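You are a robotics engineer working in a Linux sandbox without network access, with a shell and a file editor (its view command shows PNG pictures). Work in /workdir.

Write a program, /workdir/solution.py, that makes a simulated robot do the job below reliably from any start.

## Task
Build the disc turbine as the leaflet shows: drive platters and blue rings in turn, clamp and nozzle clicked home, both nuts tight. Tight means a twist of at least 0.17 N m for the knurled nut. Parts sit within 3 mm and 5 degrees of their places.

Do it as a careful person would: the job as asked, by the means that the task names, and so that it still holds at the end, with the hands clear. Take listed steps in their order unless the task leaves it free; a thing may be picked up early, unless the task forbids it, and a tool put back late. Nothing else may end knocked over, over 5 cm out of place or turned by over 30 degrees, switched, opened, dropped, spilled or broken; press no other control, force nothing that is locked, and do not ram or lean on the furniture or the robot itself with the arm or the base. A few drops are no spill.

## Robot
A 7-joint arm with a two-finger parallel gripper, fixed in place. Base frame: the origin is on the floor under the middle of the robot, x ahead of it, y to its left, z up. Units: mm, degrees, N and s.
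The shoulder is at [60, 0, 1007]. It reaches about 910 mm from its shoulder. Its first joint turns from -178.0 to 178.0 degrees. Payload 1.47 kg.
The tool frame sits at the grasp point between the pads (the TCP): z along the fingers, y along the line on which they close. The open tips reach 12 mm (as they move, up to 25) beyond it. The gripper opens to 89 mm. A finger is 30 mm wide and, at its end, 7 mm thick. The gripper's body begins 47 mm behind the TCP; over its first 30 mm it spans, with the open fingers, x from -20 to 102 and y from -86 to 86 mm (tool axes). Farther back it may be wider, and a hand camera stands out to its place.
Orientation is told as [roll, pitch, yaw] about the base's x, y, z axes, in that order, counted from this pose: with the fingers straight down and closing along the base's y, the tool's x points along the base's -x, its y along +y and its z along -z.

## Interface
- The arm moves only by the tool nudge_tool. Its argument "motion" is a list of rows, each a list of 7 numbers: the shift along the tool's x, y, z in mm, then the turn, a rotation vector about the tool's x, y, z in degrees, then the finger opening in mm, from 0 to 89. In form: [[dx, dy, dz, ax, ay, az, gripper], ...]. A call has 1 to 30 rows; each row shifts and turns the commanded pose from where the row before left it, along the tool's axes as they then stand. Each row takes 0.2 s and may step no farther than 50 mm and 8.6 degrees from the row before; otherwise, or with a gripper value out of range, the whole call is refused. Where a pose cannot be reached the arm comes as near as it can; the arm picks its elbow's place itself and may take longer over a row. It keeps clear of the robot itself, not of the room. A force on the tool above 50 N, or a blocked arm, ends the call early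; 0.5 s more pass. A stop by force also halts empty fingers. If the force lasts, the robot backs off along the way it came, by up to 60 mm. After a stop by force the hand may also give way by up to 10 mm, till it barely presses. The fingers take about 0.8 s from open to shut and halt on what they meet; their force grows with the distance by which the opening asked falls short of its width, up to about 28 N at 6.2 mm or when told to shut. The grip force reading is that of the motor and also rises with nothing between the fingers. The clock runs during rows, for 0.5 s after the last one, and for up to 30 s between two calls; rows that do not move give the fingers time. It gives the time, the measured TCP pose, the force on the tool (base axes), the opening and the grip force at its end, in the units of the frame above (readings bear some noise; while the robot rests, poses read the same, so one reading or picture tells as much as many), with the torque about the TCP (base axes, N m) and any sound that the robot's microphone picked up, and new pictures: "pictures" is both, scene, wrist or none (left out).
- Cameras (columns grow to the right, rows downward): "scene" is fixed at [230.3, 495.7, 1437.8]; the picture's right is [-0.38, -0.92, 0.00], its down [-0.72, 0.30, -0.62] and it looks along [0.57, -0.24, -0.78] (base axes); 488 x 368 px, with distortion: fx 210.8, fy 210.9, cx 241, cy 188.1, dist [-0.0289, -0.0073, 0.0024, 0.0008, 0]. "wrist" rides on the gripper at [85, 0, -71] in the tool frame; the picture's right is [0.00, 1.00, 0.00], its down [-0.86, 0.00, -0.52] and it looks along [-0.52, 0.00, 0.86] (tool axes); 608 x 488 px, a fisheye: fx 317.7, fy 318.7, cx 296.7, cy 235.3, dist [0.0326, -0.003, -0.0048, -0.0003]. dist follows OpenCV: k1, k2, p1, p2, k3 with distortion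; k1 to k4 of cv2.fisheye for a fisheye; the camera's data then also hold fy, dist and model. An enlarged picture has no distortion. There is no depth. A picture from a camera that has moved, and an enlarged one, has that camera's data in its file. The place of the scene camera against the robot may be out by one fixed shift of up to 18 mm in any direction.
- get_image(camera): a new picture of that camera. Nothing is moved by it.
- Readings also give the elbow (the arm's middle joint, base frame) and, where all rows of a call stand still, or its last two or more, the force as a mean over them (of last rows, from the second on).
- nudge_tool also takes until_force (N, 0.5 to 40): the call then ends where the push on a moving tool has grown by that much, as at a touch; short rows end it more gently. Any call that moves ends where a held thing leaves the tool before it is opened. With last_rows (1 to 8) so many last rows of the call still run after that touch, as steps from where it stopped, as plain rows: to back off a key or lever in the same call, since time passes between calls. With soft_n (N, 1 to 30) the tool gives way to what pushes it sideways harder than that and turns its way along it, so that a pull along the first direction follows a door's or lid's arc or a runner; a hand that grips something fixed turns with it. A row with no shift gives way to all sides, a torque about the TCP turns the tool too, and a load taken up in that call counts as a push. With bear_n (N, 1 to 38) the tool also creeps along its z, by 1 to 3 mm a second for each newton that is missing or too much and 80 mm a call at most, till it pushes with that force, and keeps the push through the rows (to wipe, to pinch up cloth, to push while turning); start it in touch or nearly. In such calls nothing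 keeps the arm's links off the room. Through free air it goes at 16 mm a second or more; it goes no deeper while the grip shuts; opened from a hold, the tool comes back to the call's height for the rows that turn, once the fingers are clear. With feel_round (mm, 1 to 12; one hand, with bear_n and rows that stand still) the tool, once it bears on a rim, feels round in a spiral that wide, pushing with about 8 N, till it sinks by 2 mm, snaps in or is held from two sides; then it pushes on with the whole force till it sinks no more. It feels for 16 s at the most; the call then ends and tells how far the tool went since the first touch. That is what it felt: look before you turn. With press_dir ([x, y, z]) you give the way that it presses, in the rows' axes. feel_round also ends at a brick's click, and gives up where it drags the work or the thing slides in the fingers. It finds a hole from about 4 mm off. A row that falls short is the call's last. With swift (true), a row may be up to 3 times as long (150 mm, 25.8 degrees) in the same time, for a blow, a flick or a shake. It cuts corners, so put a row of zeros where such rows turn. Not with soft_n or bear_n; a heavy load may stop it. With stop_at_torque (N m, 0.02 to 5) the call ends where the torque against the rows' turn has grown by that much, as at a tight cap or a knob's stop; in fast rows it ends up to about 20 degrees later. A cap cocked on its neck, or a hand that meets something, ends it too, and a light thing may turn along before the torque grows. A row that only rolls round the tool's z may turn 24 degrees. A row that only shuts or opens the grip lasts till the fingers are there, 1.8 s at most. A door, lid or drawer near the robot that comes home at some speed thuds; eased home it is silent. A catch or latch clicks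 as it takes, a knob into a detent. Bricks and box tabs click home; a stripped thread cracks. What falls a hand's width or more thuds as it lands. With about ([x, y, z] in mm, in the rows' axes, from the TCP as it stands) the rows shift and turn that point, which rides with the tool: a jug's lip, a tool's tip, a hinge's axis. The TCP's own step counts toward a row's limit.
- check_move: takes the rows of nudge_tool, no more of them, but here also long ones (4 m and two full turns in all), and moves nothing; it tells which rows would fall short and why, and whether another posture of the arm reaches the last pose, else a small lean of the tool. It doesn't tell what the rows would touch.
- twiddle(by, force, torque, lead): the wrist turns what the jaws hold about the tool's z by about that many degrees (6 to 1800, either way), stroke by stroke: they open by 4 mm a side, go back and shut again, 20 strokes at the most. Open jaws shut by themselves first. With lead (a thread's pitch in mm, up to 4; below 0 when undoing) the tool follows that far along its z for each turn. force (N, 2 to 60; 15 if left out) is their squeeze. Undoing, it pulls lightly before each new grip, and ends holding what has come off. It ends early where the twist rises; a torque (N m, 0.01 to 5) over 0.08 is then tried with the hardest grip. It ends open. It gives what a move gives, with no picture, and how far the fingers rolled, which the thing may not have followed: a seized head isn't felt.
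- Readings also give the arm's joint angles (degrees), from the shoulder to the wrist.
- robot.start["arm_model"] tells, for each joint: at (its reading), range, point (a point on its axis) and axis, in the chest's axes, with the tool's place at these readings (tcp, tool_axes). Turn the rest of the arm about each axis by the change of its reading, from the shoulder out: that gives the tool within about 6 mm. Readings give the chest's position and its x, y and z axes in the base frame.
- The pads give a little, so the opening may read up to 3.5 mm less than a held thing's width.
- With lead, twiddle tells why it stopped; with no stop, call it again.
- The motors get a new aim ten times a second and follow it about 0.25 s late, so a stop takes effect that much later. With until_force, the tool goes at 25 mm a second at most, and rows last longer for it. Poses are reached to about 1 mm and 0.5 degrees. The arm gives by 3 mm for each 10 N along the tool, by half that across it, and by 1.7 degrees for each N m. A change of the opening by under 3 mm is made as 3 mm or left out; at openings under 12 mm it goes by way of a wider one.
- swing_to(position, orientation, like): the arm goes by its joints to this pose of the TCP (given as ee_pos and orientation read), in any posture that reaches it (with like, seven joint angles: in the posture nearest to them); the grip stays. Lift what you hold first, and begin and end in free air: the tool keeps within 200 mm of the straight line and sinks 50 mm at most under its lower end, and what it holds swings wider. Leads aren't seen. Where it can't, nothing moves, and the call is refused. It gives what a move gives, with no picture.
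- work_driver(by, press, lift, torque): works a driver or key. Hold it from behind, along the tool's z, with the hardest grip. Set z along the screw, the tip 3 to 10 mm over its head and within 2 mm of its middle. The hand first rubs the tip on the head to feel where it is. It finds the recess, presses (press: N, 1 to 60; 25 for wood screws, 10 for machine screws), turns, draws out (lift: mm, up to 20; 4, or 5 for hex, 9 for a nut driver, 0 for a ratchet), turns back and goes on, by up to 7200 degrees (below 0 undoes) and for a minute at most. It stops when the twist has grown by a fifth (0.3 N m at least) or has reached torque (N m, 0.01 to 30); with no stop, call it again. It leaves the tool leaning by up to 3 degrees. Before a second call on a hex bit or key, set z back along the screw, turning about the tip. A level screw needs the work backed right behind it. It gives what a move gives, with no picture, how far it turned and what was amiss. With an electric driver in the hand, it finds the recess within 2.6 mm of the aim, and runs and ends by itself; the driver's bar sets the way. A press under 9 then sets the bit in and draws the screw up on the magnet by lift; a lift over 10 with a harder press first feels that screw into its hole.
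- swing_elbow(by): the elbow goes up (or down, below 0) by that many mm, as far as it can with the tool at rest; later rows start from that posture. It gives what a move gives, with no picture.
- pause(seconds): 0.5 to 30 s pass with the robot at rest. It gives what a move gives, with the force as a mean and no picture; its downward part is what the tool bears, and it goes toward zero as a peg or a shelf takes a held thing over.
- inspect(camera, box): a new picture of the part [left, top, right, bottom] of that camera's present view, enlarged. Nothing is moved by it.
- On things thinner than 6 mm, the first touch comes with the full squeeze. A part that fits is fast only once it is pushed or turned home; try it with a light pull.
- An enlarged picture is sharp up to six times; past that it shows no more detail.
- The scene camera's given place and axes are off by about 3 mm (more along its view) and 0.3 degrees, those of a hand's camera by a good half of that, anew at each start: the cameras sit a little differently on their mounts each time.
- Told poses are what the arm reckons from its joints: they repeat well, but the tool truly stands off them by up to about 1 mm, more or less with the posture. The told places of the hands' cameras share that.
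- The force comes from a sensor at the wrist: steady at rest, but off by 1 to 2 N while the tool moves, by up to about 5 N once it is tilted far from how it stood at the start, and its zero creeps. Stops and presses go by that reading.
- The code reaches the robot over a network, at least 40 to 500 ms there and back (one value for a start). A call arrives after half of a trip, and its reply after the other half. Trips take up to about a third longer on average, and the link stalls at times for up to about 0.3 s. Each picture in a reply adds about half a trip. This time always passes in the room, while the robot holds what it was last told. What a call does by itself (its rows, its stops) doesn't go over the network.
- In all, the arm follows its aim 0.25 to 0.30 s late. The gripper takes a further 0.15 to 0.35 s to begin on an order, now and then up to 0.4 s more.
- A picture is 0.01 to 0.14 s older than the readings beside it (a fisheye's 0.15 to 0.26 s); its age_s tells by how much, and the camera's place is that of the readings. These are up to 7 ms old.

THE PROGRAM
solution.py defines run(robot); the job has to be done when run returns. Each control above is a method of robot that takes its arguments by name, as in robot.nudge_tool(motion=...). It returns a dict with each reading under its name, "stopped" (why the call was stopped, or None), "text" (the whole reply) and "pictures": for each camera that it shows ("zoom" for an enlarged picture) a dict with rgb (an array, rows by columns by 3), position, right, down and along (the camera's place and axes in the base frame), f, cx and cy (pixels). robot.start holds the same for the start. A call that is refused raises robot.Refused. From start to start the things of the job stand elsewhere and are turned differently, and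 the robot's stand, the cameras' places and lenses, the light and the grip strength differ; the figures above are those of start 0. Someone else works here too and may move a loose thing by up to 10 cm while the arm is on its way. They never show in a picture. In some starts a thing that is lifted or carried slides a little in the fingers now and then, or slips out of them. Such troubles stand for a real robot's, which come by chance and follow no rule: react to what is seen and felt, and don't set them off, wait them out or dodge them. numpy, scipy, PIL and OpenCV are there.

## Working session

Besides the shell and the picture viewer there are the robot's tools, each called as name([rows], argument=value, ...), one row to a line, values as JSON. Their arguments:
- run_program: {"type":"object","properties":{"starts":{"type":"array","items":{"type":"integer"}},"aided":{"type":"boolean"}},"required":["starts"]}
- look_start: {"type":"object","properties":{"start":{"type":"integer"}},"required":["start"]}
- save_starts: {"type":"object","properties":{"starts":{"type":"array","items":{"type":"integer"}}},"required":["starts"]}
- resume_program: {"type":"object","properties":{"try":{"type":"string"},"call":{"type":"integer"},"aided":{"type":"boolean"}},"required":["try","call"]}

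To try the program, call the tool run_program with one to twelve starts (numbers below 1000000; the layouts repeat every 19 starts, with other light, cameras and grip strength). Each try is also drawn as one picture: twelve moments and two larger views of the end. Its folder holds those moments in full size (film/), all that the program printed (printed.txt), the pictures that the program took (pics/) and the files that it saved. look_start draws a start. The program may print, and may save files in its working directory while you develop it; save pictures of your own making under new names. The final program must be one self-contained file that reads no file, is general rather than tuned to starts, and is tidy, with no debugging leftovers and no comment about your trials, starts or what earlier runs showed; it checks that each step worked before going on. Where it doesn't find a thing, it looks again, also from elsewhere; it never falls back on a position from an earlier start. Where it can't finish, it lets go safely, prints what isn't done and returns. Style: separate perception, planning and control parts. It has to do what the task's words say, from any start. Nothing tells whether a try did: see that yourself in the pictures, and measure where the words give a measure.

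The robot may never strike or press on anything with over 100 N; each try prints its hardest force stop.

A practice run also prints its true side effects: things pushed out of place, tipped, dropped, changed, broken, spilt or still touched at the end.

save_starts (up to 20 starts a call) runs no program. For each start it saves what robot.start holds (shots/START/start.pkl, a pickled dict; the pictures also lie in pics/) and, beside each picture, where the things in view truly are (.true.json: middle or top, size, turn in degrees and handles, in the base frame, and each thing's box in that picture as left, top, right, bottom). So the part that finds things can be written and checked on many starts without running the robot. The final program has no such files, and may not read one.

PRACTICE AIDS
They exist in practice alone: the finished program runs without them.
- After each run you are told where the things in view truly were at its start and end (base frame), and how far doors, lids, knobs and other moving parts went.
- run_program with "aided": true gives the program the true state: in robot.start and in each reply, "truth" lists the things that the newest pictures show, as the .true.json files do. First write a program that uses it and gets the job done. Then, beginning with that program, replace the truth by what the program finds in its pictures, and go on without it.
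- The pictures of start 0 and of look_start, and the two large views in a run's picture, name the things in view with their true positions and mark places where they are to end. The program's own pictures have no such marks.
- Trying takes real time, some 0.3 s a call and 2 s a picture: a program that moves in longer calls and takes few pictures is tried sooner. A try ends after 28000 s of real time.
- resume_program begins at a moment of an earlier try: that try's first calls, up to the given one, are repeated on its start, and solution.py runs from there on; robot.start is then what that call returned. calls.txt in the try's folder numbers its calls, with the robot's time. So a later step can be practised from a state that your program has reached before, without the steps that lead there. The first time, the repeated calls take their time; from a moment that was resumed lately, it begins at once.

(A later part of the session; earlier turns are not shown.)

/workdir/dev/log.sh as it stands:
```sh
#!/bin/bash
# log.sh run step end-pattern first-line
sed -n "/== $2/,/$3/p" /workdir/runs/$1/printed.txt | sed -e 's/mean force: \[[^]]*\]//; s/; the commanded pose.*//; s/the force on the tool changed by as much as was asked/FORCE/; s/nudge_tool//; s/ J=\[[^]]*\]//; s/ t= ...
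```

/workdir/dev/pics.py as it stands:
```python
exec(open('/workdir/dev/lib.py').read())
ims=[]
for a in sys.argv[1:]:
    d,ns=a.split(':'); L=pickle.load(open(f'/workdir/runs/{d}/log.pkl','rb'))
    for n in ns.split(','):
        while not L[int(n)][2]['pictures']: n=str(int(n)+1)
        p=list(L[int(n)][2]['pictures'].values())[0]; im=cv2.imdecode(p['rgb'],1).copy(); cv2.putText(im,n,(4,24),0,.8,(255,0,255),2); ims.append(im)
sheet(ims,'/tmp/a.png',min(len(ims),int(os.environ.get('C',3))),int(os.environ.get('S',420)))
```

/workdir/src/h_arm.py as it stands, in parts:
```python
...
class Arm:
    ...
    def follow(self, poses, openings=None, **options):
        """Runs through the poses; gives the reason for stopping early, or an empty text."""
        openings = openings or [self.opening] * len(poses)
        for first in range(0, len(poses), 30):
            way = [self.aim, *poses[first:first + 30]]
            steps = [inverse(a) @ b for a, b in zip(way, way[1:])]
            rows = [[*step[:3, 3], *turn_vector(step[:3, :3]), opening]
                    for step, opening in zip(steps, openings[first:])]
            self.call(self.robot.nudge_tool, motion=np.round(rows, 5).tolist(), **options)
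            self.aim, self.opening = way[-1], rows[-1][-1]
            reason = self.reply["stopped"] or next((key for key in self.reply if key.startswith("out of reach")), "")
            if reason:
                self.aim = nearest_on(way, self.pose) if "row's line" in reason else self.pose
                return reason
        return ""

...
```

```bash
cd /workdir; for d in runs/018*; do echo $d; grep -E "^[a-z]+( [0-9])?: " $d/printed.txt | cut -c1-150; done; W=200 dev/log.sh 018_start198 casing "Giving" | head -70; grep "stray" runs/018_start198/printed.txt | cut -c1-120
```

```text
runs/018_start191
clamp: it is no longer where it was seen
nut 2: out of reach, approached as far as the arm can
nut 2: out of reach, approached as far as the arm can
runs/018_start198
casing: stopped in row 10: the held thing left the tool; the commanded pose is now the measured one
casing: it is no longer where it was seen
casing: it is no longer where it was seen
drag: [ 436. -767.  864.] [-28. -28.   0.]
casing: out of reach, approached as far as the arm can
casing: it is no longer where it was seen
casing: it is no longer where it was seen
runs/018_start200
casing: it is no longer where it was seen
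nut 2: it did not come tight
runs/018_start201
runs/018_start202
runs/018_start204
== casing
 grasps 4 cost 1.9 lean 0 side 276 0.0s
#205 {11} p=[421.9,-388.0,880.5] o=[-0.1,-0.2,36.9] F=[-0.1,0.3,0.1] T=[-0.05,-0.01,0.01] w=88.9 
 fit casing score 0.41 at [ 422.63 -388.07 739.38] yaw 172.0 tilt 0.0 change [ 0.48 -0.25 -0.25 -0. 0. 0.01]
#207 {16,uf: 6.0} p=[422.4,-387.6,818.7] o=[-0.1,-0.1,36.9] F=[0.0,0.3,0.2] T=[-0.04,0.0,0.0] w=88.9 
 lower [-0.2 0.5 41.6]
 fit casing score 0.37 at [ 422.89 -388.41 739.57] yaw 171.9 tilt 0.0 change [ 0.26 -0.33 0.19 -0. -0. -0.12]
#209 {12,uf: 6.0} p=[422.6,-388.0,776.8] o=[-0.1,-0.1,36.9] F=[-0.1,0.3,0.2] T=[-0.03,-0.02,0.01] w=88.9 
 lower [-0.3 0.4 -0.5]
#210 {1} p=[422.6,-388.0,777.3] o=[-0.1,-0.2,36.9] F=[0.0,0.5,0.2] T=[-0.12,-0.03,0.0] w=80.0 
#211 {10} p=[422.9,-388.9,879.0] o=[-0.2,-0.1,36.8] F=[-0.3,0.2,0.2] T=[-0.03,-0.06,0.0] w=63.2 stopped in row 10: the held thing left the tool
casing: stopped in row 10: the held thing left the tool
#212 {1} p=[422.9,-388.6,879.2] o=[-0.1,-0.1,36.8] F=[-0.1,0.5,0.0] T=[-0.07,-0.04,-0.01] w=88.9 
#213 {5} p=[423.1,-388.5,880.6] o=[-0.1,-0.2,36.8] F=[-0.3,0.4,0.1] T=[-0.05,-0.06,-0.01] w=88.9 
#214 {5} p=[423.1,-388.5,880.5] o=[-0.1,-0.1,36.8] F=[-0.2,0.4,0.1] T=[-0.06,-0.04,-0.01] w=88.9 
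#215 {7} p=[427.9,-395.0,900.1] o=[-0.1,-0.2,18.2] F=[0.0,0.6,0.0] T=[-0.09,-0.01,0.0] w=88.9 
#217 {30} p=[428.2,-395.1,900.1] o=[-0.1,-0.2,-114.3] F=[-0.1,0.4,0.4] T=[-0.05,-0.03,-0.01] w=88.9 
#218 {3} p=[428.3,-395.0,900.3] o=[-0.1,-0.2,-111.9] F=[-0.2,0.4,0.5] T=[-0.06,-0.05,-0.01] w=88.9 
 stray casing near [ 423. -389. 874.] score 0.21 mid [ 456.75 -406.5 817.02] tilt 52 59s
#220 {11} p=[305.0,-424.9,949.7] o=[-0.1,9.9,-149.9] F=[-0.2,0.7,0.3] T=[-0.1,-0.03,-0.02] w=88.9 
#222 {8} p=[436.0,-315.2,949.5] o=[-0.2,9.9,-130.0] F=[-0.2,0.6,0.4] T=[-0.11,-0.03,-0.01] w=88.9 
#224 {8} p=[521.0,-167.4,949.9] o=[0.0,10.2,-110.1] F=[-0.2,0.8,0.5] T=[-0.13,-0.04,-0.01] w=88.9 
#226 {8} p=[550.6,-0.7,949.6] o=[-0.1,9.9,-90.0] F=[-0.4,0.5,0.4] T=[-0.1,-0.08,-0.01] w=88.9 
#228 {8} p=[521.3,167.0,950.1] o=[-0.1,9.8,-70.2] F=[-0.2,0.5,0.5] T=[-0.09,-0.05,0.0] w=88.9 
#230 {8} p=[435.4,314.6,949.9] o=[0.0,10.1,-49.9] F=[-0.2,0.6,0.6] T=[-0.1,-0.05,-0.01] w=88.9 
#232 {8} p=[305.3,424.1,950.0] o=[0.0,10.2,-30.0] F=[-0.2,0.7,0.4] T=[-0.11,-0.05,0.02] w=88.9 
#234 {8} p=[145.6,482.4,949.9] o=[0.1,10.1,-10.0] F=[-0.4,0.8,0.6] T=[-0.11,-0.08,0.01] w=88.9 
#236 {8} p=[-24.5,483.1,949.5] o=[-0.2,9.8,9.7] F=[-0.2,0.7,0.4] T=[-0.1,-0.04,0.01] w=88.9 
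#238 {27} p=[529.8,-138.9,980.5] o=[0.1,0.1,-106.6] F=[-0.3,0.8,0.3] T=[-0.1,-0.05,0.01] w=88.9 
#239 swing_to {'position': [530.14,-138.25,980.0],'orientation': [0.0,0.0,-106.4],'like': [-16.37,0.0,0.0,110.0,0.0,70.0,-89.96]} p=[530.6,-138.0,979.5] o=[0.1,0.1,-106.5] F=[-0.1,0.7,0.5] T=[-0.11,-0
#240 {14} p=[314.3,-454.2,901.4] o=[-0.2,-0.2,-125.6] F=[-0.2,0.5,0.5] T=[-0.08,-0.03,0.0] w=88.9 
#242 {30} p=[314.4,-454.2,901.9] o=[0.2,0.1,7.0] F=[-0.1,0.6,0.5] T=[-0.08,-0.03,-0.01] w=88.9 
#243 {3} p=[314.4,-454.2,901.8] o=[0.2,0.1,4.6] F=[0.0,0.7,0.2] T=[-0.12,-0.02,0.0] w=88.9 
 stray casing near [ 318. -460. 785.] score 0.11 mid [ 340.05 -472.16 786.59] tilt 19 49s
#245 {5} p=[334.9,-442.0,901.0] o=[0.1,-0.1,7.2] F=[-0.2,0.5,0.5] T=[-0.07,-0.05,0.01] w=88.9 
#247 {30} p=[334.5,-441.8,901.0] o=[0.1,-0.1,-125.3] F=[-0.4,0.4,0.5] T=[-0.06,-0.06,0.0] w=88.9 
#248 {3} p=[335.1,-441.5,901.1] o=[0.1,-0.1,-123.0] F=[-0.2,0.6,0.5] T=[-0.1,-0.05,0.0] w=88.9 
 stray casing near [ 338. -446. 785.] score 0.11 mid [ 342.29 -467.24 810.54] tilt 41 53s
#250 {21} p=[378.9,114.5,900.7] o=[-0.2,-0.1,-45.0] F=[-0.3,0.7,0.4] T=[-0.12,-0.04,0.01] w=88.9 
#252 {30} p=[378.9,114.6,900.7] o=[0.1,0.1,87.4] F=[-0.4,0.7,0.3] T=[-0.1,-0.06,0.0] w=88.9 
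#253 {3} p=[379.0,114.3,900.4] o=[0.1,0.1,85.0] F=[-0.2,0.5,0.3] T=[-0.09,-0.04,-0.01] w=88.9 
 stray casing near [372. 112. 745.] score 0.23 mid [394.62 113.35 823.48] tilt 53 51s
#255 {21} p=[324.8,-459.2,950.7] o=[0.0,10.0,30.1] F=[0.0,0.6,0.2] T=[-0.08,-0.01,0.02] w=88.9 
#257 {9} p=[466.0,-341.1,950.5] o=[0.1,10.2,50.2] F=[-0.1,0.6,0.3] T=[-0.09,-0.03,0.02] w=88.9 
#259 {9} p=[557.7,-181.9,950.3] o=[0.1,10.1,70.0] F=[0.0,0.4,0.3] T=[-0.06,-0.02,0.01] w=88.9 
#261 {9} p=[589.8,0.3,949.9] o=[0.2,10.1,90.0] F=[0.3,0.5,0.4] T=[-0.08,0.02,-0.01] w=88.9 
#263 {9} p=[557.9,181.1,950.1] o=[0.0,10.0,110.1] F=[0.0,0.6,0.2] T=[-0.07,-0.01,-0.01] w=88.9 
#265 {9} p=[465.2,340.0,949.5] o=[0.2,10.2,129.8] F=[0.0,0.3,0.2] T=[-0.04,0.0,-0.01] w=88.9 
#267 {9} p=[324.9,458.5,949.6] o=[0.1,9.8,149.8] F=[0.0,0.7,0.4] T=[-0.1,0.0,-0.01] w=88.9 
#269 {9} p=[151.3,520.9,949.3] o=[0.1,10.0,170.0] F=[0.1,0.7,0.1] T=[-0.1,0.01,-0.01] w=88.9 
#271 {9} p=[-32.5,520.6,949.1] o=[-0.1,10.1,-170.0] F=[0.1,0.6,0.2] T=[-0.09,0.02,-0.01] w=88.9 
#273 {29} p=[530.4,-137.2,979.3] o=[-0.3,-0.1,73.7] F=[-0.1,0.6,0.5] T=[-0.1,-0.02,0.0] w=88.9 
#274 swing_to {'position': [530.14,-138.25,980.0],'orientation': [0.0,0.0,73.63],'like': [-16.37,0.0,0.0,110.0,0.0,70.0,90.0]} p=[530.3,-137.8,980.9] o=[0.0,0.1,73.8] F=[0.2,0.4,0.2] T=[-0.06,0.0,0.0]
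#275 {13} p=[328.8,-444.6,898.7] o=[0.4,-0.1,5.9] F=[0.0,0.5,0.4] T=[-0.08,0.0,0.01] w=88.9 
#277 {30} p=[328.7,-444.9,899.1] o=[-0.1,-0.2,-126.6] F=[0.0,0.4,0.5] T=[-0.06,-0.01,0.0] w=88.9 
#278 {3} p=[328.5,-444.8,898.8] o=[-0.1,-0.2,-124.0] F=[0.0,0.5,0.5] T=[-0.07,-0.01,0.0] w=88.9 
 stray casing near [ 328. -442. 785.] score 0.10 mid [ 347.91 -464.14 828.92] tilt 9 47s
#280 {24} p=[460.9,300.9,897.5] o=[-0.1,0.0,-28.4] F=[0.2,0.5,0.7] T=[-0.08,0.01,-0.01] w=88.9 
#282 {30} p=[444.5,288.9,897.7] o=[-0.2,-0.1,104.3] F=[0.3,0.6,0.5] T=[-0.1,0.04,0.0] w=88.9 
#283 {3} p=[443.9,288.3,897.8] o=[-0.2,-0.1,101.9] F=[0.2,0.6,0.7] T=[-0.09,0.02,0.0] w=88.9 
 stray casing near [604. 410. 785.] score 0.00 mid [604. 410. 807.19] tilt 0 50s
#285 {30} p=[357.5,-588.7,898.9] o=[0.1,0.1,1.9] F=[0.5,0.5,0.7] T=[-0.07,0.06,0.0] w=88.9 
#287 {30} p=[357.5,-588.6,899.1] o=[0.1,-0.2,-130.8] F=[0.3,0.5,0.5] T=[-0.08,0.05,0.0] w=88.9 
#288 {3} p=[357.4,-588.5,899.1] o=[0.0,-0.2,-128.4] F=[0.4,0.5,0.4] T=[-0.09,0.04,0.0] w=88.9 
 stray casing near [ 432. -734. 785.] score 0.24 mid [ 440.05 -753.82 786.76] tilt 53 50s
#290 {30} p=[466.6,324.7,898.7] o=[-0.1,0.1,-26.7] F=[0.4,0.4,0.5] T=[-0.05,0.05,0.0] w=88.9 
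#291 {1} p=[466.7,324.5,898.6] o=[-0.1,0.1,-26.7] F=[0.4,0.3,0.7] T=[-0.04,0.05,0.0] w=88.9 
#293 {30} p=[435.3,299.5,898.0] o=[0.0,-0.1,106.2] F=[0.4,0.3,0.7] T=[-0.03,0.05,0.01] w=88.9 
#294 {3} p=[435.4,299.6,898.1] o=[0.0,-0.1,103.5] F=[0.2,0.3,0.6] T=[-0.03,0.02,0.0] w=88.9 
 stray casing near [606. 436. 785.] score 0.00 mid [606. 436. 807.19] tilt 0 52s
   stray casing near [ 423. -389.  874.] score 0.21 mid [ 456.75 -406.5   817.02] tilt 52 59s
   stray casing near [ 318. -460.  785.] score 0.11 mid [ 340.05 -472.16  786.59] tilt 19 49s
   stray casing near [ 338. -446.  785.] score 0.11 mid [ 342.29 -467.24  810.54] tilt 41 53s
   stray casing near [372. 112. 745.] score 0.23 mid [394.62 113.35 823.48] tilt 53 51s
   stray casing near [ 328. -442.  785.] score 0.10 mid [ 347.91 -464.14  828.92] tilt 9 47s
   stray casing near [604. 410. 785.] score 0.00 mid [604.   410.   807.19] tilt 0 50s
   stray casing near [ 432. -734.  785.] score 0.24 mid [ 440.05 -753.82  786.76] tilt 53 50s
   stray casing near [606. 436. 785.] score 0.00 mid [606.   436.   807.19] tilt 0 52s
   stray casing near [ 370. -576.  745.] score 0.08 mid [ 387.49 -584.95  786.44] tilt 22 55s
   stray casing near [ 770. -248.  745.] score 0.00 mid [ 770.   -248.    767.19] tilt 0 53s
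   stray casing near [ 336. -504.  762.] score 0.10 mid [ 347.7  -488.79  819.15] tilt 50 54s
   stray casing near [ 332. -480.  785.] score 0.10 mid [ 336.55 -477.45  837.27] tilt 53 56s
   stray casing near [ 314. -496.  785.] score 0.09 mid [ 334.08 -478.66  798.18] tilt 51 50s
   stray casing near [588. 300. 785.] score 0.00 mid [588.   300.   807.19] tilt 0 49s
   stray casing near [586. 324. 785.] score 0.00 mid [586.   324.   807.19] tilt 0 50s
   stray casing near [ 334. -524.  745.] score 0.11 mid [ 335.96 -529.9   834.7 ] tilt 54 47s
   stray casing near [ 314. -538.  745.] score 0.10 mid [ 330.4  -558.13  819.29] tilt 50 48s
   stray casing near [ 316. -518.  762.] score 0.10 mid [ 324.19 -498.08  811.27] tilt 52 55s
   stray casing near [ 298. -556.  745.] score 0.09 mid [ 316.91 -576.8   794.08] tilt 41 56s
   stray casing near [650. 406. 745.] score 0.00 mid [650.   406.   767.19] tilt 0 57s
   stray casing near [598. 484. 762.] score 0.00 mid [598.   484.   784.19] tilt 0 51s
   stray casing near [ 342. -462.  785.] score 0.11 mid [ 345.23 -462.48  809.96] tilt 51 52s
   stray casing near [636. 416. 745.] score 0.00 mid [636.   416.   767.19] tilt 0 53s
   stray casing near [ 426. -730.  785.] score 0.27 mid [ 404.74 -713.41  831.8 ] tilt 52 50s
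   stray casing near [ 413. -713.  838.] score 0.36 mid [ 397.54 -727.41  839.46] tilt 52 63s
   stray casing near [ 406. -727.  846.] score 0.28 mid [ 440.1  -767.79  783.56] tilt 50 63s
   stray casing near [ 448. -768.  790.] score 0.25 mid [ 449.68 -775.69  785.38] tilt 41 60s
   stray casing near [ 320. -458.  785.] score 0.11 mid [ 338.38 -470.79  787.52] tilt 10 49s
   stray casing near [ 336. -440.  785.] score 0.11 mid [ 330.13 -460.59  802.66] tilt 51 44s
   stray casing near [372. 112. 745.] score 0.22 mid [384.53 107.42 832.15] tilt 53 44s
   stray casing near [456. 144. 785.] score 0.19 mid [462.78 134.57 807.23] tilt 56 43s
   stray casing near [ 434. -748.  785.] score 0.25 mid [ 437.57 -767.37  795.94] tilt 41 43s
   stray casing near [ 330. -442.  785.] score 0.11 mid [ 352.73 -464.    788.31] tilt 11 39s
   stray casing near [604. 410. 785.] score 0.00 mid [604.   410.   807.19] tilt 0 41s
   stray casing near [606. 434. 785.] score 0.00 mid [606.   434.   807.19] tilt 0 43s
   stray casing near [ 370. -576.  745.] score 0.10 mid [ 352.73 -593.15  838.87] tilt 49 44s
   stray casing near [ 770. -248.  745.] score 0.00 mid [ 770.   -248.    767.19] tilt 0 45s
   stray casing near [ 746. -320.  745.] score 0.00 mid [ 746.   -320.    767.19] tilt 0 48s
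   stray casing near [588. 302. 785.] score 0.00 mid [588.   302.   807.19] tilt 0 46s
   stray casing near [ 334. -522.  745.] score 0.10 mid [ 345.89 -538.02  833.31] tilt 31 47s
   stray casing near [ 330. -482.  785.] score 0.10 mid [ 343.71 -487.78  823.54] tilt 51 47s
   stray casing near [ 314. -536.  745.] score 0.10 mid [ 336.19 -542.81  831.03] tilt 30 46s
   stray casing near [ 310. -496.  785.] score 0.09 mid [ 316.29 -494.56  803.34] tilt 50 46s
   stray casing near [ 298. -554.  745.] score 0.08 mid [ 317.8  -576.04  797.08] tilt 29 46s
   stray casing near [650. 406. 745.] score 0.00 mid [650.   406.   767.19] tilt 0 49s
   stray casing near [578. 458. 785.] score 0.00 mid [578.   458.   807.19] tilt 0 45s
   stray casing near [602. 478. 762.] score 0.00 mid [602.   478.   784.19] tilt 0 45s
   stray casing near [ 424. -756.  785.] score 0.24 mid [ 437.23 -755.84  787.8 ] tilt 51 45s
   stray casing near [ 424. -722.  785.] score 0.29 mid [ 403.82 -729.18  833.56] tilt 53 46s
   stray casing near [ 412. -729.  840.] score 0.26 mid [ 432.16 -751.2   794.35] tilt 51 52s
   stray casing near [ 320. -458.  785.] score 0.11 mid [ 337.89 -473.68  785.29] tilt 31 41s
   stray casing near [ 338. -442.  785.] score 0.11 mid [ 344.35 -463.33  813.75] tilt 50 44s
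   stray casing near [372. 110. 745.] score 0.23 mid [372.06 114.7  816.57] tilt 53 46s
   stray casing near [458. 142. 785.] score 0.18 mid [462.7  129.04 813.97] tilt 55 44s
   stray casing near [ 432. -744.  785.] score 0.24 mid [ 448.46 -766.26  784.99] tilt 40 46s
   stray casing near [ 370. -576.  745.] score 0.10 mid [ 391.53 -591.78  761.11] tilt 1 47s
   stray casing near [ 330. -442.  785.] score 0.11 mid [ 347.75 -464.4   826.57] tilt 9 48s
   stray casing near [604. 410. 785.] score 0.00 mid [604.   410.   807.19] tilt 0 48s
   stray casing near [606. 436. 785.] score 0.00 mid [606.   436.   807.19] tilt 0 44s
   stray casing near [ 746. -320.  745.] score 0.00 mid [ 746.   -320.    767.19] tilt 0 45s
   stray casing near [588. 300. 785.] score 0.00 mid [588.   300.   807.19] tilt 0 44s
   stray casing near [586. 324. 785.] score 0.00 mid [586.   324.   807.19] tilt 0 46s
   stray casing near [ 334. -524.  745.] score 0.11 mid [ 336.46 -529.65  837.59] tilt 54 45s
   stray casing near [ 332. -506.  762.] score 0.10 mid [ 344.01 -491.93  823.63] tilt 49 44s
   stray casing near [ 328. -484.  785.] score 0.10 mid [ 340.64 -489.6   827.24] tilt 50 48s
   stray casing near [ 314. -538.  745.] score 0.09 mid [ 335.85 -544.53  831.21] tilt 29 46s
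   stray casing near [ 312. -520.  762.] score 0.10 mid [ 334.12 -528.78  834.14] tilt 28 50s
   stray casing near [ 308. -498.  785.] score 0.10 mid [ 329.37 -477.59  820.81] tilt 39 47s
   stray casing near [ 298. -556.  745.] score 0.09 mid [ 317.21 -577.13  796.35] tilt 28 48s
   stray casing near [650. 406. 745.] score 0.00 mid [650.   406.   767.19] tilt 0 47s
   stray casing near [600. 478. 762.] score 0.00 mid [600.   478.   784.19] tilt 0 48s
   stray casing near [ 424. -722.  785.] score 0.29 mid [ 403.33 -729.31  833.59] tilt 52 48s
   stray casing near [ 412. -729.  840.] score 0.25 mid [ 433.91 -741.01  791.99] tilt 51 64s
   stray casing near [ 320. -458.  785.] score 0.11 mid [ 329.28 -472.33  811.9 ] tilt 31 49s
   stray casing near [ 336. -440.  785.] score 0.11 mid [ 330.74 -461.13  803.1 ] tilt 51 47s
   stray casing near [372. 110. 745.] score 0.22 mid [380.39 107.43 830.66] tilt 53 49s
   stray casing near [ -70. -248.  785.] score 0.08 mid [ -86.39 -226.73  820.96] tilt 51 51s
   stray casing near [ 432. -746.  785.] score 0.25 mid [ 435.87 -741.29  791.06] tilt 52 50s
   stray casing near [ 370. -576.  745.] score 0.08 mid [ 388.14 -583.68  787.21] tilt 10 49s
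   stray casing near [ 330. -442.  785.] score 0.11 mid [ 349.53 -461.84  795.06] tilt 40 48s
   stray casing near [604. 410. 785.] score 0.00 mid [604.   410.   807.19] tilt 0 51s
   stray casing near [606. 434. 785.] score 0.00 mid [606.   434.   807.19] tilt 0 50s
   stray casing near [ 746. -320.  745.] score 0.00 mid [ 746.   -320.    767.19] tilt 0 51s
   stray casing near [ 772. -248.  745.] score 0.00 mid [ 772.   -248.    767.19] tilt 0 49s
   stray casing near [588. 302. 785.] score 0.00 mid [588.   302.   807.19] tilt 0 49s
   stray casing near [ 336. -522.  745.] score 0.12 mid [ 340.09 -532.51  839.82] tilt 54 48s
   stray casing near [ 334. -504.  762.] score 0.10 mid [ 344.43 -491.79  822.76] tilt 49 47s
   stray casing near [ 330. -482.  785.] score 0.11 mid [ 341.73 -482.43  789.71] tilt 20 47s
   stray casing near [ 316. -536.  745.] score 0.09 mid [ 338.58 -552.48  826.64] tilt 40 46s
   stray casing near [ 314. -518.  762.] score 0.09 mid [ 319.08 -525.68  815.75] tilt 51 45s
   stray casing near [ 310. -496.  785.] score 0.10 mid [ 331.53 -477.97  830.11] tilt 49 47s
   stray casing near [ 298. -552.  745.] score 0.09 mid [ 316.93 -573.11  794.81] tilt 29 48s
   stray casing near [578. 456. 785.] score 0.00 mid [578.   456.   807.19] tilt 0 45s
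   stray casing near [650. 406. 745.] score 0.00 mid [650.   406.   767.19] tilt 0 45s
   stray casing near [600. 482. 762.] score 0.00 mid [600.   482.   784.19] tilt 0 45s
   stray casing near [ 424. -734.  785.] score 0.24 mid [ 438.67 -750.92  787.62] tilt 52 48s
   stray casing near [ 342. -462.  785.] score 0.12 mid [ 345.46 -461.8   811.2 ] tilt 53 49s
   stray casing near [636. 414. 745.] score 0.00 mid [636.   414.   767.19] tilt 0 50s
   stray casing near [634. 388. 745.] score 0.00 mid [634.   388.   767.19] tilt 0 50s
   stray casing near [596. 288. 785.] score 0.00 mid [596.   288.   807.19] tilt 0 49s
```

```bash
cd /workdir; python3 dev/pics.py 018_start198:208,216,221,241,244,246,249,286
```

```text
(no output)
```

View /tmp/a.png

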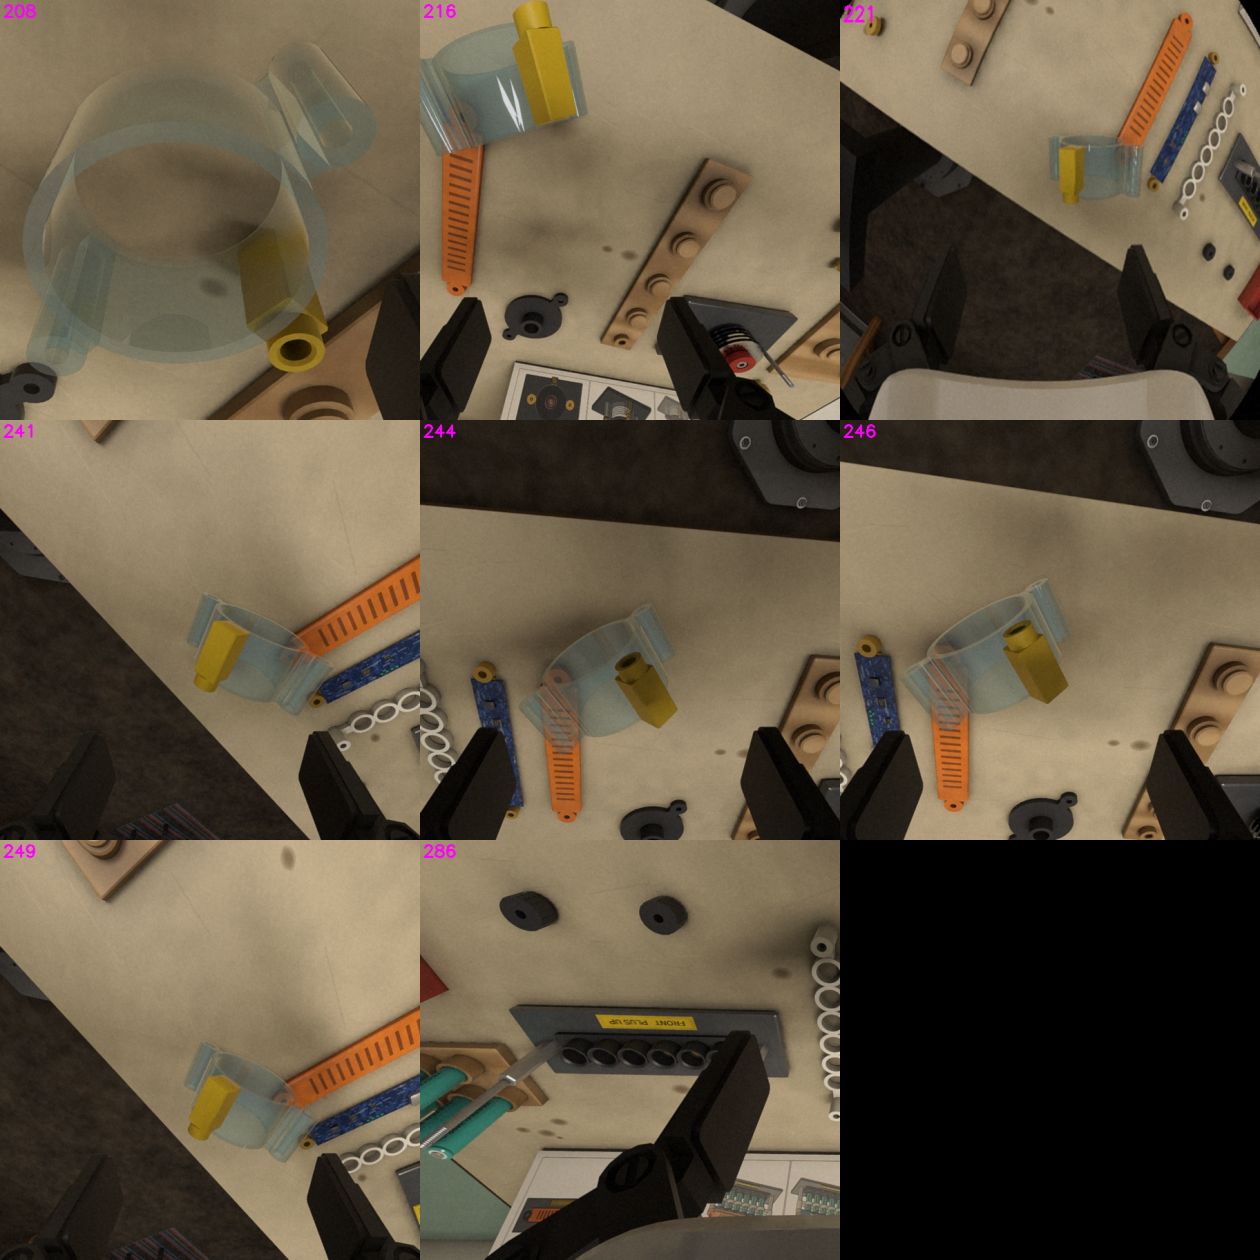

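```bash
cd /workdir; grep -B2 -H "left the tool" runs/0*/printed.txt | grep -v "stop_at_torque" | grep "nudge_tool.*left the tool" | sed -e 's/mean force: \[[^]]*\]//; s/; the commanded pose.*//; s/nudge_tool//; s/ J=\[[^]]*\]//; s/ r[0-9]* / /; s/.printed.txt//; s/ F=.* w=/ w=/' | cut -c6-190; grep -H "slipped out\|did not close" runs/0*/printed.txt | cut -c6-100; grep -H -i "thud" runs/0*/printed.txt | cut -c6-30 | uniq -c
```

```text
009_start20:#143  {'motion': 7} t=271.4 p=[584.4, 366.1, 824.9] o=[0.1, 0.1, 78.3] w=0.0 g=22.4 stopped in row 7: the held thing left the tool
011_start26:#96  {'motion': 9} t=167.8 p=[330.9, 279.4, 776.1] o=[0.1, 0.0, -43.7] w=0.0 g=16.3 stopped in row 6: the held thing left the tool
011_start28:#96  {'motion': 9} t=148.1 p=[599.9, 184.8, 776.6] o=[0.2, 0.0, -71.1] w=0.0 g=21.3 stopped in row 6: the held thing left the tool
011_start29:#94  {'motion': 1} t=177.5 p=[532.9, 317.9, 765.5] o=[0.0, 0.0, -56.2] w=0.0 g=18.7  | stopped in row 1: the held thing left the tool
011_start30:#109  {'motion': 9} t=193.5 p=[357.7, 158.4, 765.8] o=[0.0, 0.0, -62.4] w=0.0 g=22.2 stops so far: 2, the hardest at 50 N | stopped in row 1: the held thing left the tool
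012_start28:#19  {'motion': 8} t=164.9 p=[598.7, 183.3, 767.7] o=[0.1, -0.1, -71.2] w=64.4 g=0.1 stopped in row 5: the held thing left the tool
015_start45:#333  {'motion': 10} t=1089.3 p=[535.8, 366.0, 868.2] o=[-15.1, -10.6, -8.0] w=0.0 g=22.6 stopped in row 9: the held thing left the tool
015_start45:#351  {'motion': 29} t=1151.5 p=[549.4, 249.4, 879.7] o=[-7.9, -0.2, -37.6] w=0.0 g=21.1 heard: thud | stopped in row 9: the held thing left the tool
015_start48:#125  {'motion': 1} t=303.4 p=[326.2, 277.3, 769.9] o=[-3.0, -5.3, -1.5] w=55.5 g=0.0  | stopped in row 1: the held thing left the tool
017_start121:#215  {'motion': 10} t=490.7 p=[520.0, 31.6, 869.2] o=[-0.2, -0.2, 82.6] w=44.8 g=2.2 stopped in row 9: the held thing left the tool
017_start45:#41  {'motion': 16} t=93.4 p=[508.8, 238.8, 879.3] o=[-0.1, 0.2, 99.6] w=3.9 g=2.3 stopped in row 9: the held thing left the tool
017_start49:#237  {'motion': 10} t=1018.5 p=[455.9, 135.0, 844.0] o=[-0.2, -0.1, 86.3] w=0.0 g=22.8 stopped in row 8: the held thing left the tool
018_start198:#211  {'motion': 10} t=458.5 p=[422.9, -388.9, 879.0] o=[-0.2, -0.1, 36.8] w=63.2 g=2.2 stopped in row 10: the held thing left the tool
015_start46/printed.txt:platter 2: the fingers did not close on it
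015_start46/printed.txt:platter 2: the fingers did not close on it
015_start46/printed.txt:platter 2: the fingers did not close on it
015_start46/printed.txt:platter 2: the fingers did not close on it
015_start46/printed.txt:platter 2: the fingers did not close on it
015_start48/printed.txt:platter 1: the fingers did not close on it
      3 015_start44/printed.txt:#
      2 015_start45/printed.txt:#
      1 015_start46/printed.txt:#
      1 015_start48/printed.txt:#
      1 017_start43/printed.txt:#
      1 017_start45/printed.txt:#
      2 017_start46/printed.txt:#
      2 017_start47/printed.txt:#
      1 017_start49/printed.txt:#
```

```bash
cd /workdir; for d in 017_start121 017_start45 018_start198 018_start201 018_start202; do sed -n '/== casing/,$p' runs/$d/printed.txt | grep -m1 -A2 "'motion': 1}" | sed -e 's/mean force: \[[^]]*\]//; s/; the commanded pose.*//; s/nudge_tool//; s/ J=\[[^]]*\]//; s/ r[0-9]* / /; s/, /,/g' | cut -c1-170; done; W=170 dev/log.sh 018_start191 "nut 2" "built" | grep -v "fit \|lower" | head -40
```

```text
#214  {'motion': 1} t=488.1 p=[520.3,32.0,777.1] o=[0.0,-0.1,82.7] F=[0.5,-0.2,1.7] T=[-0.09,-0.1,0.03] w=79.9 g=27.2 
#215  {'motion': 10} t=490.7 p=[520.0,31.6,869.2] o=[-0.2,-0.2,82.6] F=[-0.2,-0.3,-0.2] T=[0.02,-0.01,-0.01] w=44.8 g=2.2 stopped in row 9: the held thing left the tool
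casing: stopped in row 9: the held thing left the tool
#39  {'motion': 1} t=88.1 p=[521.4,31.3,778.3] o=[-0.1,0.1,82.7] F=[0.1,0.1,0.1] T=[-0.01,0.01,0.01] w=80.0 g=28.0 
#40  {'motion': 10} t=90.8 p=[521.2,31.0,880.2] o=[-0.2,0.0,82.8] F=[0.0,-0.2,-0.9] T=[0.04,-0.01,0.0] w=80.0 g=27.9 
#41  {'motion': 16} t=93.4 p=[508.8,238.8,879.3] o=[-0.1,0.2,99.6] F=[0.0,-0.3,-0.3] T=[0.03,0.02,0.0] w=3.9 g=2.3 stopped in row 9: the held thing left the tool
#210  {'motion': 1} t=455.8 p=[422.6,-388.0,777.3] o=[-0.1,-0.2,36.9] F=[0.0,0.5,0.2] T=[-0.12,-0.03,0.0] w=80.0 g=25.2 
#211  {'motion': 10} t=458.5 p=[422.9,-388.9,879.0] o=[-0.2,-0.1,36.8] F=[-0.3,0.2,0.2] T=[-0.03,-0.06,0.0] w=63.2 g=2.2 stopped in row 10: the held thing left the tool
casing: stopped in row 10: the held thing left the tool
#223  {'motion': 1} t=519.6 p=[548.1,-68.3,777.7] o=[-0.1,0.2,-125.4] F=[0.0,0.0,0.4] T=[-0.1,-0.01,-0.02] w=80.0 g=27.7 
#224  {'motion': 10} t=522.4 p=[548.1,-68.5,880.9] o=[-0.2,0.2,-125.4] F=[0.0,-0.1,-1.1] T=[-0.02,0.0,-0.03] w=80.0 g=27.4 
#225  {'motion': 15} t=526.2 p=[506.4,238.7,879.9] o=[-0.3,0.3,-95.3] F=[0.0,-0.2,-0.9] T=[-0.02,-0.02,-0.03] w=80.0 g=28.0 
#214  {'motion': 1} t=493.2 p=[608.3,112.5,779.0] o=[0.1,0.0,-76.7] F=[-0.8,-0.1,2.9] T=[0.08,-0.09,0.03] w=80.1 g=27.6 
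#215  {'motion': 10} t=496.0 p=[608.4,112.3,881.0] o=[0.1,0.0,-76.7] F=[0.1,0.2,-0.9] T=[-0.03,0.0,0.03] w=80.1 g=27.2 
#216  {'motion': 14} t=499.6 p=[460.4,360.3,881.4] o=[0.0,0.2,0.0] F=[-0.1,0.0,-1.1] T=[0.01,-0.02,0.01] w=80.1 g=27.9 
== nut 2
 grasps 912 cost 11.2 lean 15 side 330 1.3s
#364 {30} p=[651.8,351.8,880.3] o=[0.1,-9.2,154.9] F=[-0.1,0.6,0.2] T=[-0.08,-0.01,0.0] w=34.9 out of reach,approached as far as the arm can: row 24 (row 24: the arm is s
nut 2: out of reach,approached as far as the arm can
#365 {5} p=[651.7,351.9,879.9] o=[0.1,-9.3,155.0] F=[-0.1,0.7,0.1] T=[-0.1,-0.01,0.0] w=34.9 
#366 {13} p=[637.9,319.5,899.1] o=[-0.3,-0.2,94.2] F=[0.0,0.8,0.3] T=[-0.11,0.0,-0.01] w=88.8 
#368 {30} p=[638.2,319.1,898.7] o=[0.2,0.1,-38.4] F=[-0.1,0.8,0.1] T=[-0.11,-0.01,-0.02] w=88.8 
#369 {3} p=[638.1,319.2,898.8] o=[0.1,0.1,-35.8] F=[-0.1,0.6,0.0] T=[-0.08,-0.01,-0.01] w=88.8 
 stray nut near [716. 363. 755.] score 0.60 mid [717.64 362.45 750.51] tilt 0 31s
 grasps 912 cost 11.4 lean 15 side 330 1.2s
#371 {30} p=[664.2,333.4,892.3] o=[0.0,-5.0,-125.2] F=[0.1,0.6,-0.2] T=[-0.09,0.03,0.0] w=34.9 out of reach,approached as far as the arm can: row 14 (row 14: the arm is s
nut 2: out of reach,approached as far as the arm can
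#372 {5} p=[664.3,332.8,879.7] o=[0.0,-4.9,-125.1] F=[-0.2,0.8,0.1] T=[-0.11,-0.01,0.0] w=34.9 
#373 {16} p=[637.8,318.4,899.9] o=[-0.1,0.1,-36.2] F=[-0.2,0.7,0.1] T=[-0.1,-0.02,-0.01] w=88.8 
#375 {30} p=[637.6,318.3,900.0] o=[0.2,-0.2,96.5] F=[-0.1,0.9,0.1] T=[-0.14,-0.01,-0.02] w=88.8 
#376 {3} p=[637.7,318.7,900.0] o=[0.1,-0.1,94.1] F=[-0.1,0.7,0.0] T=[-0.1,0.0,-0.01] w=88.8 
 stray nut near [718. 362. 756.] score 0.60 mid [717.91 362.56 750.23] tilt 0 30s
 grasps 912 cost 11.5 lean 15 side 330 1.2s
#378 {11} p=[717.6,362.1,880.3] o=[-0.1,-15.0,58.8] F=[-0.1,0.8,0.0] T=[-0.13,0.01,-0.04] w=35.1 
#380 {21,uf: 6.0} p=[717.6,362.0,796.0] o=[-0.1,-15.0,58.8] F=[-0.2,0.9,-0.1] T=[-0.13,-0.02,-0.02] w=35.1 
#382 {7,uf: 6.0} p=[717.3,361.8,778.7] o=[0.0,-15.0,58.8] F=[-0.1,0.8,0.0] T=[-0.11,0.01,-0.04] w=35.1 
#383 {1} p=[717.2,361.8,778.8] o=[0.0,-15.0,58.8] F=[-0.3,0.8,0.1] T=[-0.09,0.02,-0.04] w=23.2 
#384 {10} p=[717.8,362.2,880.7] o=[-0.1,-15.0,58.8] F=[-0.1,0.6,-0.6] T=[-0.1,-0.01,-0.04] w=23.2 
#385 {8} p=[620.0,405.7,879.6] o=[-0.1,-14.9,67.8] F=[-0.1,0.7,-0.6] T=[-0.09,0.0,-0.03] w=23.2 
#388 {22,uf: 6.0} p=[619.9,405.8,856.4] o=[0.4,-15.8,67.2] F=[-0.6,0.0,-0.1] T=[-0.13,-0.02,-0.04] w=23.2 stopped in row 14: FORCE
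#389 {4} p=[620.0,406.2,862.6] o=[0.3,-15.9,67.2] F=[-0.2,0.8,-0.6] T=[-0.11,-0.02,-0.04] w=23.2 
#391 {18,uf: 6.0} p=[620.3,405.5,856.2] o=[0.4,-15.8,66.7] F=[-0.7,0.2,0.0] T=[-0.1,0.04,-0.02] w=23.2 stopped in row 11: FORCE
#392 {4} p=[620.3,405.7,862.7] o=[0.3,-15.9,66.7] F=[0.0,0.7,-0.6] T=[-0.1,0.02,-0.02] w=23.2 
#394 {18,uf: 6.0} p=[619.5,404.7,850.6] o=[0.3,-15.9,66.7] F=[0.4,1.8,-0.5] T=[-0.06,-0.02,-0.03] w=23.2 stopped in row 14: FORCE
#395 {1} p=[619.1,403.9,851.0] o=[0.3,-15.4,66.7] F=[0.0,0.6,-0.1] T=[-0.08,0.01,-0.02] w=35.1 
#396 {6} p=[620.2,404.0,880.3] o=[0.3,-15.4,66.7] F=[-0.2,0.7,-0.2] T=[-0.1,-0.02,-0.04] w=35.1 
#397 {11} p=[595.0,386.8,900.3] o=[-0.1,-0.1,100.8] F=[0.0,0.7,0.0] T=[-0.1,0.03,-0.02] w=35.1 
 error [-0.09 -1.92 7.73] 1.6
 grasps 48 cost 5.7 lean 0 side 315 0.1s
#399 {7} p=[619.6,403.5,879.6] o=[0.0,-0.2,80.9] F=[-0.1,0.7,-0.1] T=[-0.11,0.01,-0.01] w=35.1 
#400 {10,uf: 6.0} p=[620.1,403.7,848.9] o=[0.0,-0.2,80.9] F=[0.1,0.7,0.0] T=[-0.1,0.03,-0.01] w=35.1 
#401 {1} p=[619.6,403.8,848.8] o=[0.1,-0.2,80.9] F=[-1.5,0.7,0.2] T=[-0.1,0.07,-0.01] w=22.8 
#402 {14,uf: 5.0} p=[619.6,403.8,848.8] o=[0.1,-0.3,80.9] F=[-0.1,1.1,0.1] T=[-0.05,0.1,0.01] w=22.8 stopped in row 6: FORCE
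#403 {16} p=[620.0,405.7,849.2] o=[0.2,-0.2,-9.1] F=[2.6,3.9,0.1] T=[0.02,-0.04,0.0] w=22.8 
#404 {12,'stop_at_torque': 0.07} p=[619.8,405.0,848.5] o=[0.3,-0.3,70.9] F=[1.1,5.1,-0.2] T=[0.02,-0.04,-0.01] w=22.8 
```

```bash
cd /workdir; sed -n '/== nut 2/,$p' runs/018_start200/printed.txt | grep "stop_at_torque\|nut 2\|lower\|fit nut" | sed -e 's/mean force: \[[^]]*\]//; s/; the commanded pose.*//; s/nudge_tool//; s/ J=\[[^]]*\]//; s/ t=[0-9.]*//; s/ r[0-9]* / /' -e "s/'motion': //; s/'stop_at_torque'/st/; s/, /,/g; s/  */ /g; s/ o=\[[^,]*,[^,]*,/ y[/; s/the torque grew.*/TQ/" | cut -c1-150
```

```text
== nut 2
 fit nut score 0.68 at [383.99 588.25 740. ] yaw -0.0 tilt 0.0 change [ 0.08 0.06 0.46 -0. 0. -0. ]
 lower [-1.3 -0.2 20. ]
 fit nut score 0.72 at [384.01 588.24 739.05] yaw -0.0 tilt 0.0 change [ 0.02 -0.02 -0.95 0. 0. -0. ]
 lower [-0.7 0.1 -0.9]
 fit nut score 0.71 at [397.08 287.58 845.01] yaw -42.7 tilt 1.2 change [ 1.31 0.72 -0.76 -0.16 1.32 0.14]
 lower [-0.7 0.4 12. ]
 fit nut score 0.75 at [399.53 286.17 822.9 ] yaw -42.6 tilt 0.8 change [-0.96 -0.46 0.42 0.03 -0.89 -0.03]
 lower [-0.2 -0.1 6.2]
#341 {12,st: 0.07} p=[398.4,285.7,845.7] y[83.8] F=[1.8,-3.2,0.2] T=[0.03,0.14,0.03] w=22.8 g=5.4 
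#343 {12,st: 0.07} p=[398.4,285.7,844.7] y[83.8] F=[1.9,-3.1,0.4] T=[-0.01,0.15,0.02] w=22.8 g=5.6 
#345 {12,st: 0.07} p=[398.3,287.3,844.4] y[-86.9] F=[0.8,-0.8,0.3] T=[0.11,0.09,-0.01] w=22.4 g=5.6 stopped in row 5: TQ
#347 {30,st: 0.28} p=[397.8,287.0,844.6] y[-53.6] F=[0.5,-0.4,0.2] T=[0.06,0.05,0.01] w=22.4 g=28.0 
#349 {30,st: 0.27} p=[398.4,286.3,844.4] y[-53.7] F=[0.9,-1.0,0.5] T=[0.12,0.13,0.01] w=22.8 g=27.4 
#351 {30,st: 0.26} p=[398.3,286.4,844.1] y[-53.5] F=[0.9,2.1,0.2] T=[0.08,0.12,0.02] w=22.8 g=28.4 
#353 {30,st: 0.25} p=[398.3,286.4,844.5] y[-53.6] F=[0.8,2.4,0.4] T=[0.12,0.14,0.04] w=22.8 g=27.2 
#355 {30,st: 0.24} p=[398.3,286.3,844.7] y[-53.5] F=[0.4,2.3,-0.2] T=[0.17,0.09,0.02] w=22.8 g=28.0 
#357 {30,st: 0.23} p=[398.7,285.9,845.0] y[-53.2] F=[0.8,2.7,0.5] T=[0.1,0.15,0.03] w=22.8 g=27.6 
#359 {30,st: 0.22} p=[398.6,285.9,845.0] y[-53.2] F=[1.0,3.5,0.1] T=[0.13,0.15,0.03] w=22.8 g=27.5 
#361 {30,st: 0.21} p=[398.6,285.9,845.1] y[-53.1] F=[0.4,3.2,0.4] T=[0.14,0.07,0.03] w=22.8 g=27.5 
#363 {30,st: 0.2} p=[398.6,285.9,845.2] y[-52.7] F=[1.1,4.7,0.1] T=[0.23,0.14,0.02] w=22.8 g=27.9 
#365 {30,st: 0.19} p=[398.5,285.8,844.8] y[-52.9] F=[1.3,4.3,0.0] T=[0.18,0.17,0.03] w=22.8 g=28.4 
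nut 2: it did not come tight
 fit nut score 0.78 at [397.42 287.75 809.49] yaw 127.1 tilt 1.1 change [-0.82 0.75 -3.05 0.88 0.63 0. ]
 lower [ 0. -1.8 0.1]
#377 {12,st: 0.07} p=[398.2,283.9,845.3] y[82.0] F=[-0.3,0.7,0.3] T=[0.08,0.15,0.0] w=22.8 g=7.6 
#379 {12,st: 0.07} p=[398.4,285.0,844.7] y[81.8] F=[0.1,2.1,-0.1] T=[0.18,0.14,0.03] w=22.8 g=7.0 
#381 {12,st: 0.08} p=[398.5,284.7,843.9] y[82.3] F=[-0.6,1.5,0.0] T=[0.13,0.13,0.02] w=22.8 g=6.9 
#383 {12,st: 0.09} p=[402.1,285.4,844.1] y[170.1] F=[2.6,0.1,-0.1] T=[0.08,0.1,0.01] w=23.2 g=9.9 stopped in row 10: TQ
#385 {30,st: 0.28} p=[396.2,287.5,842.7] y[-29.2] F=[0.2,-0.8,0.3] T=[0.15,0.07,-0.02] w=22.8 g=27.5 stopped in row 18: TQ
 fit nut score 0.73 at [397.36 287.25 806.57] yaw 127.1 tilt 0.8 change [-0.89 0.3 -5.96 0.65 0.52 0. ]
```

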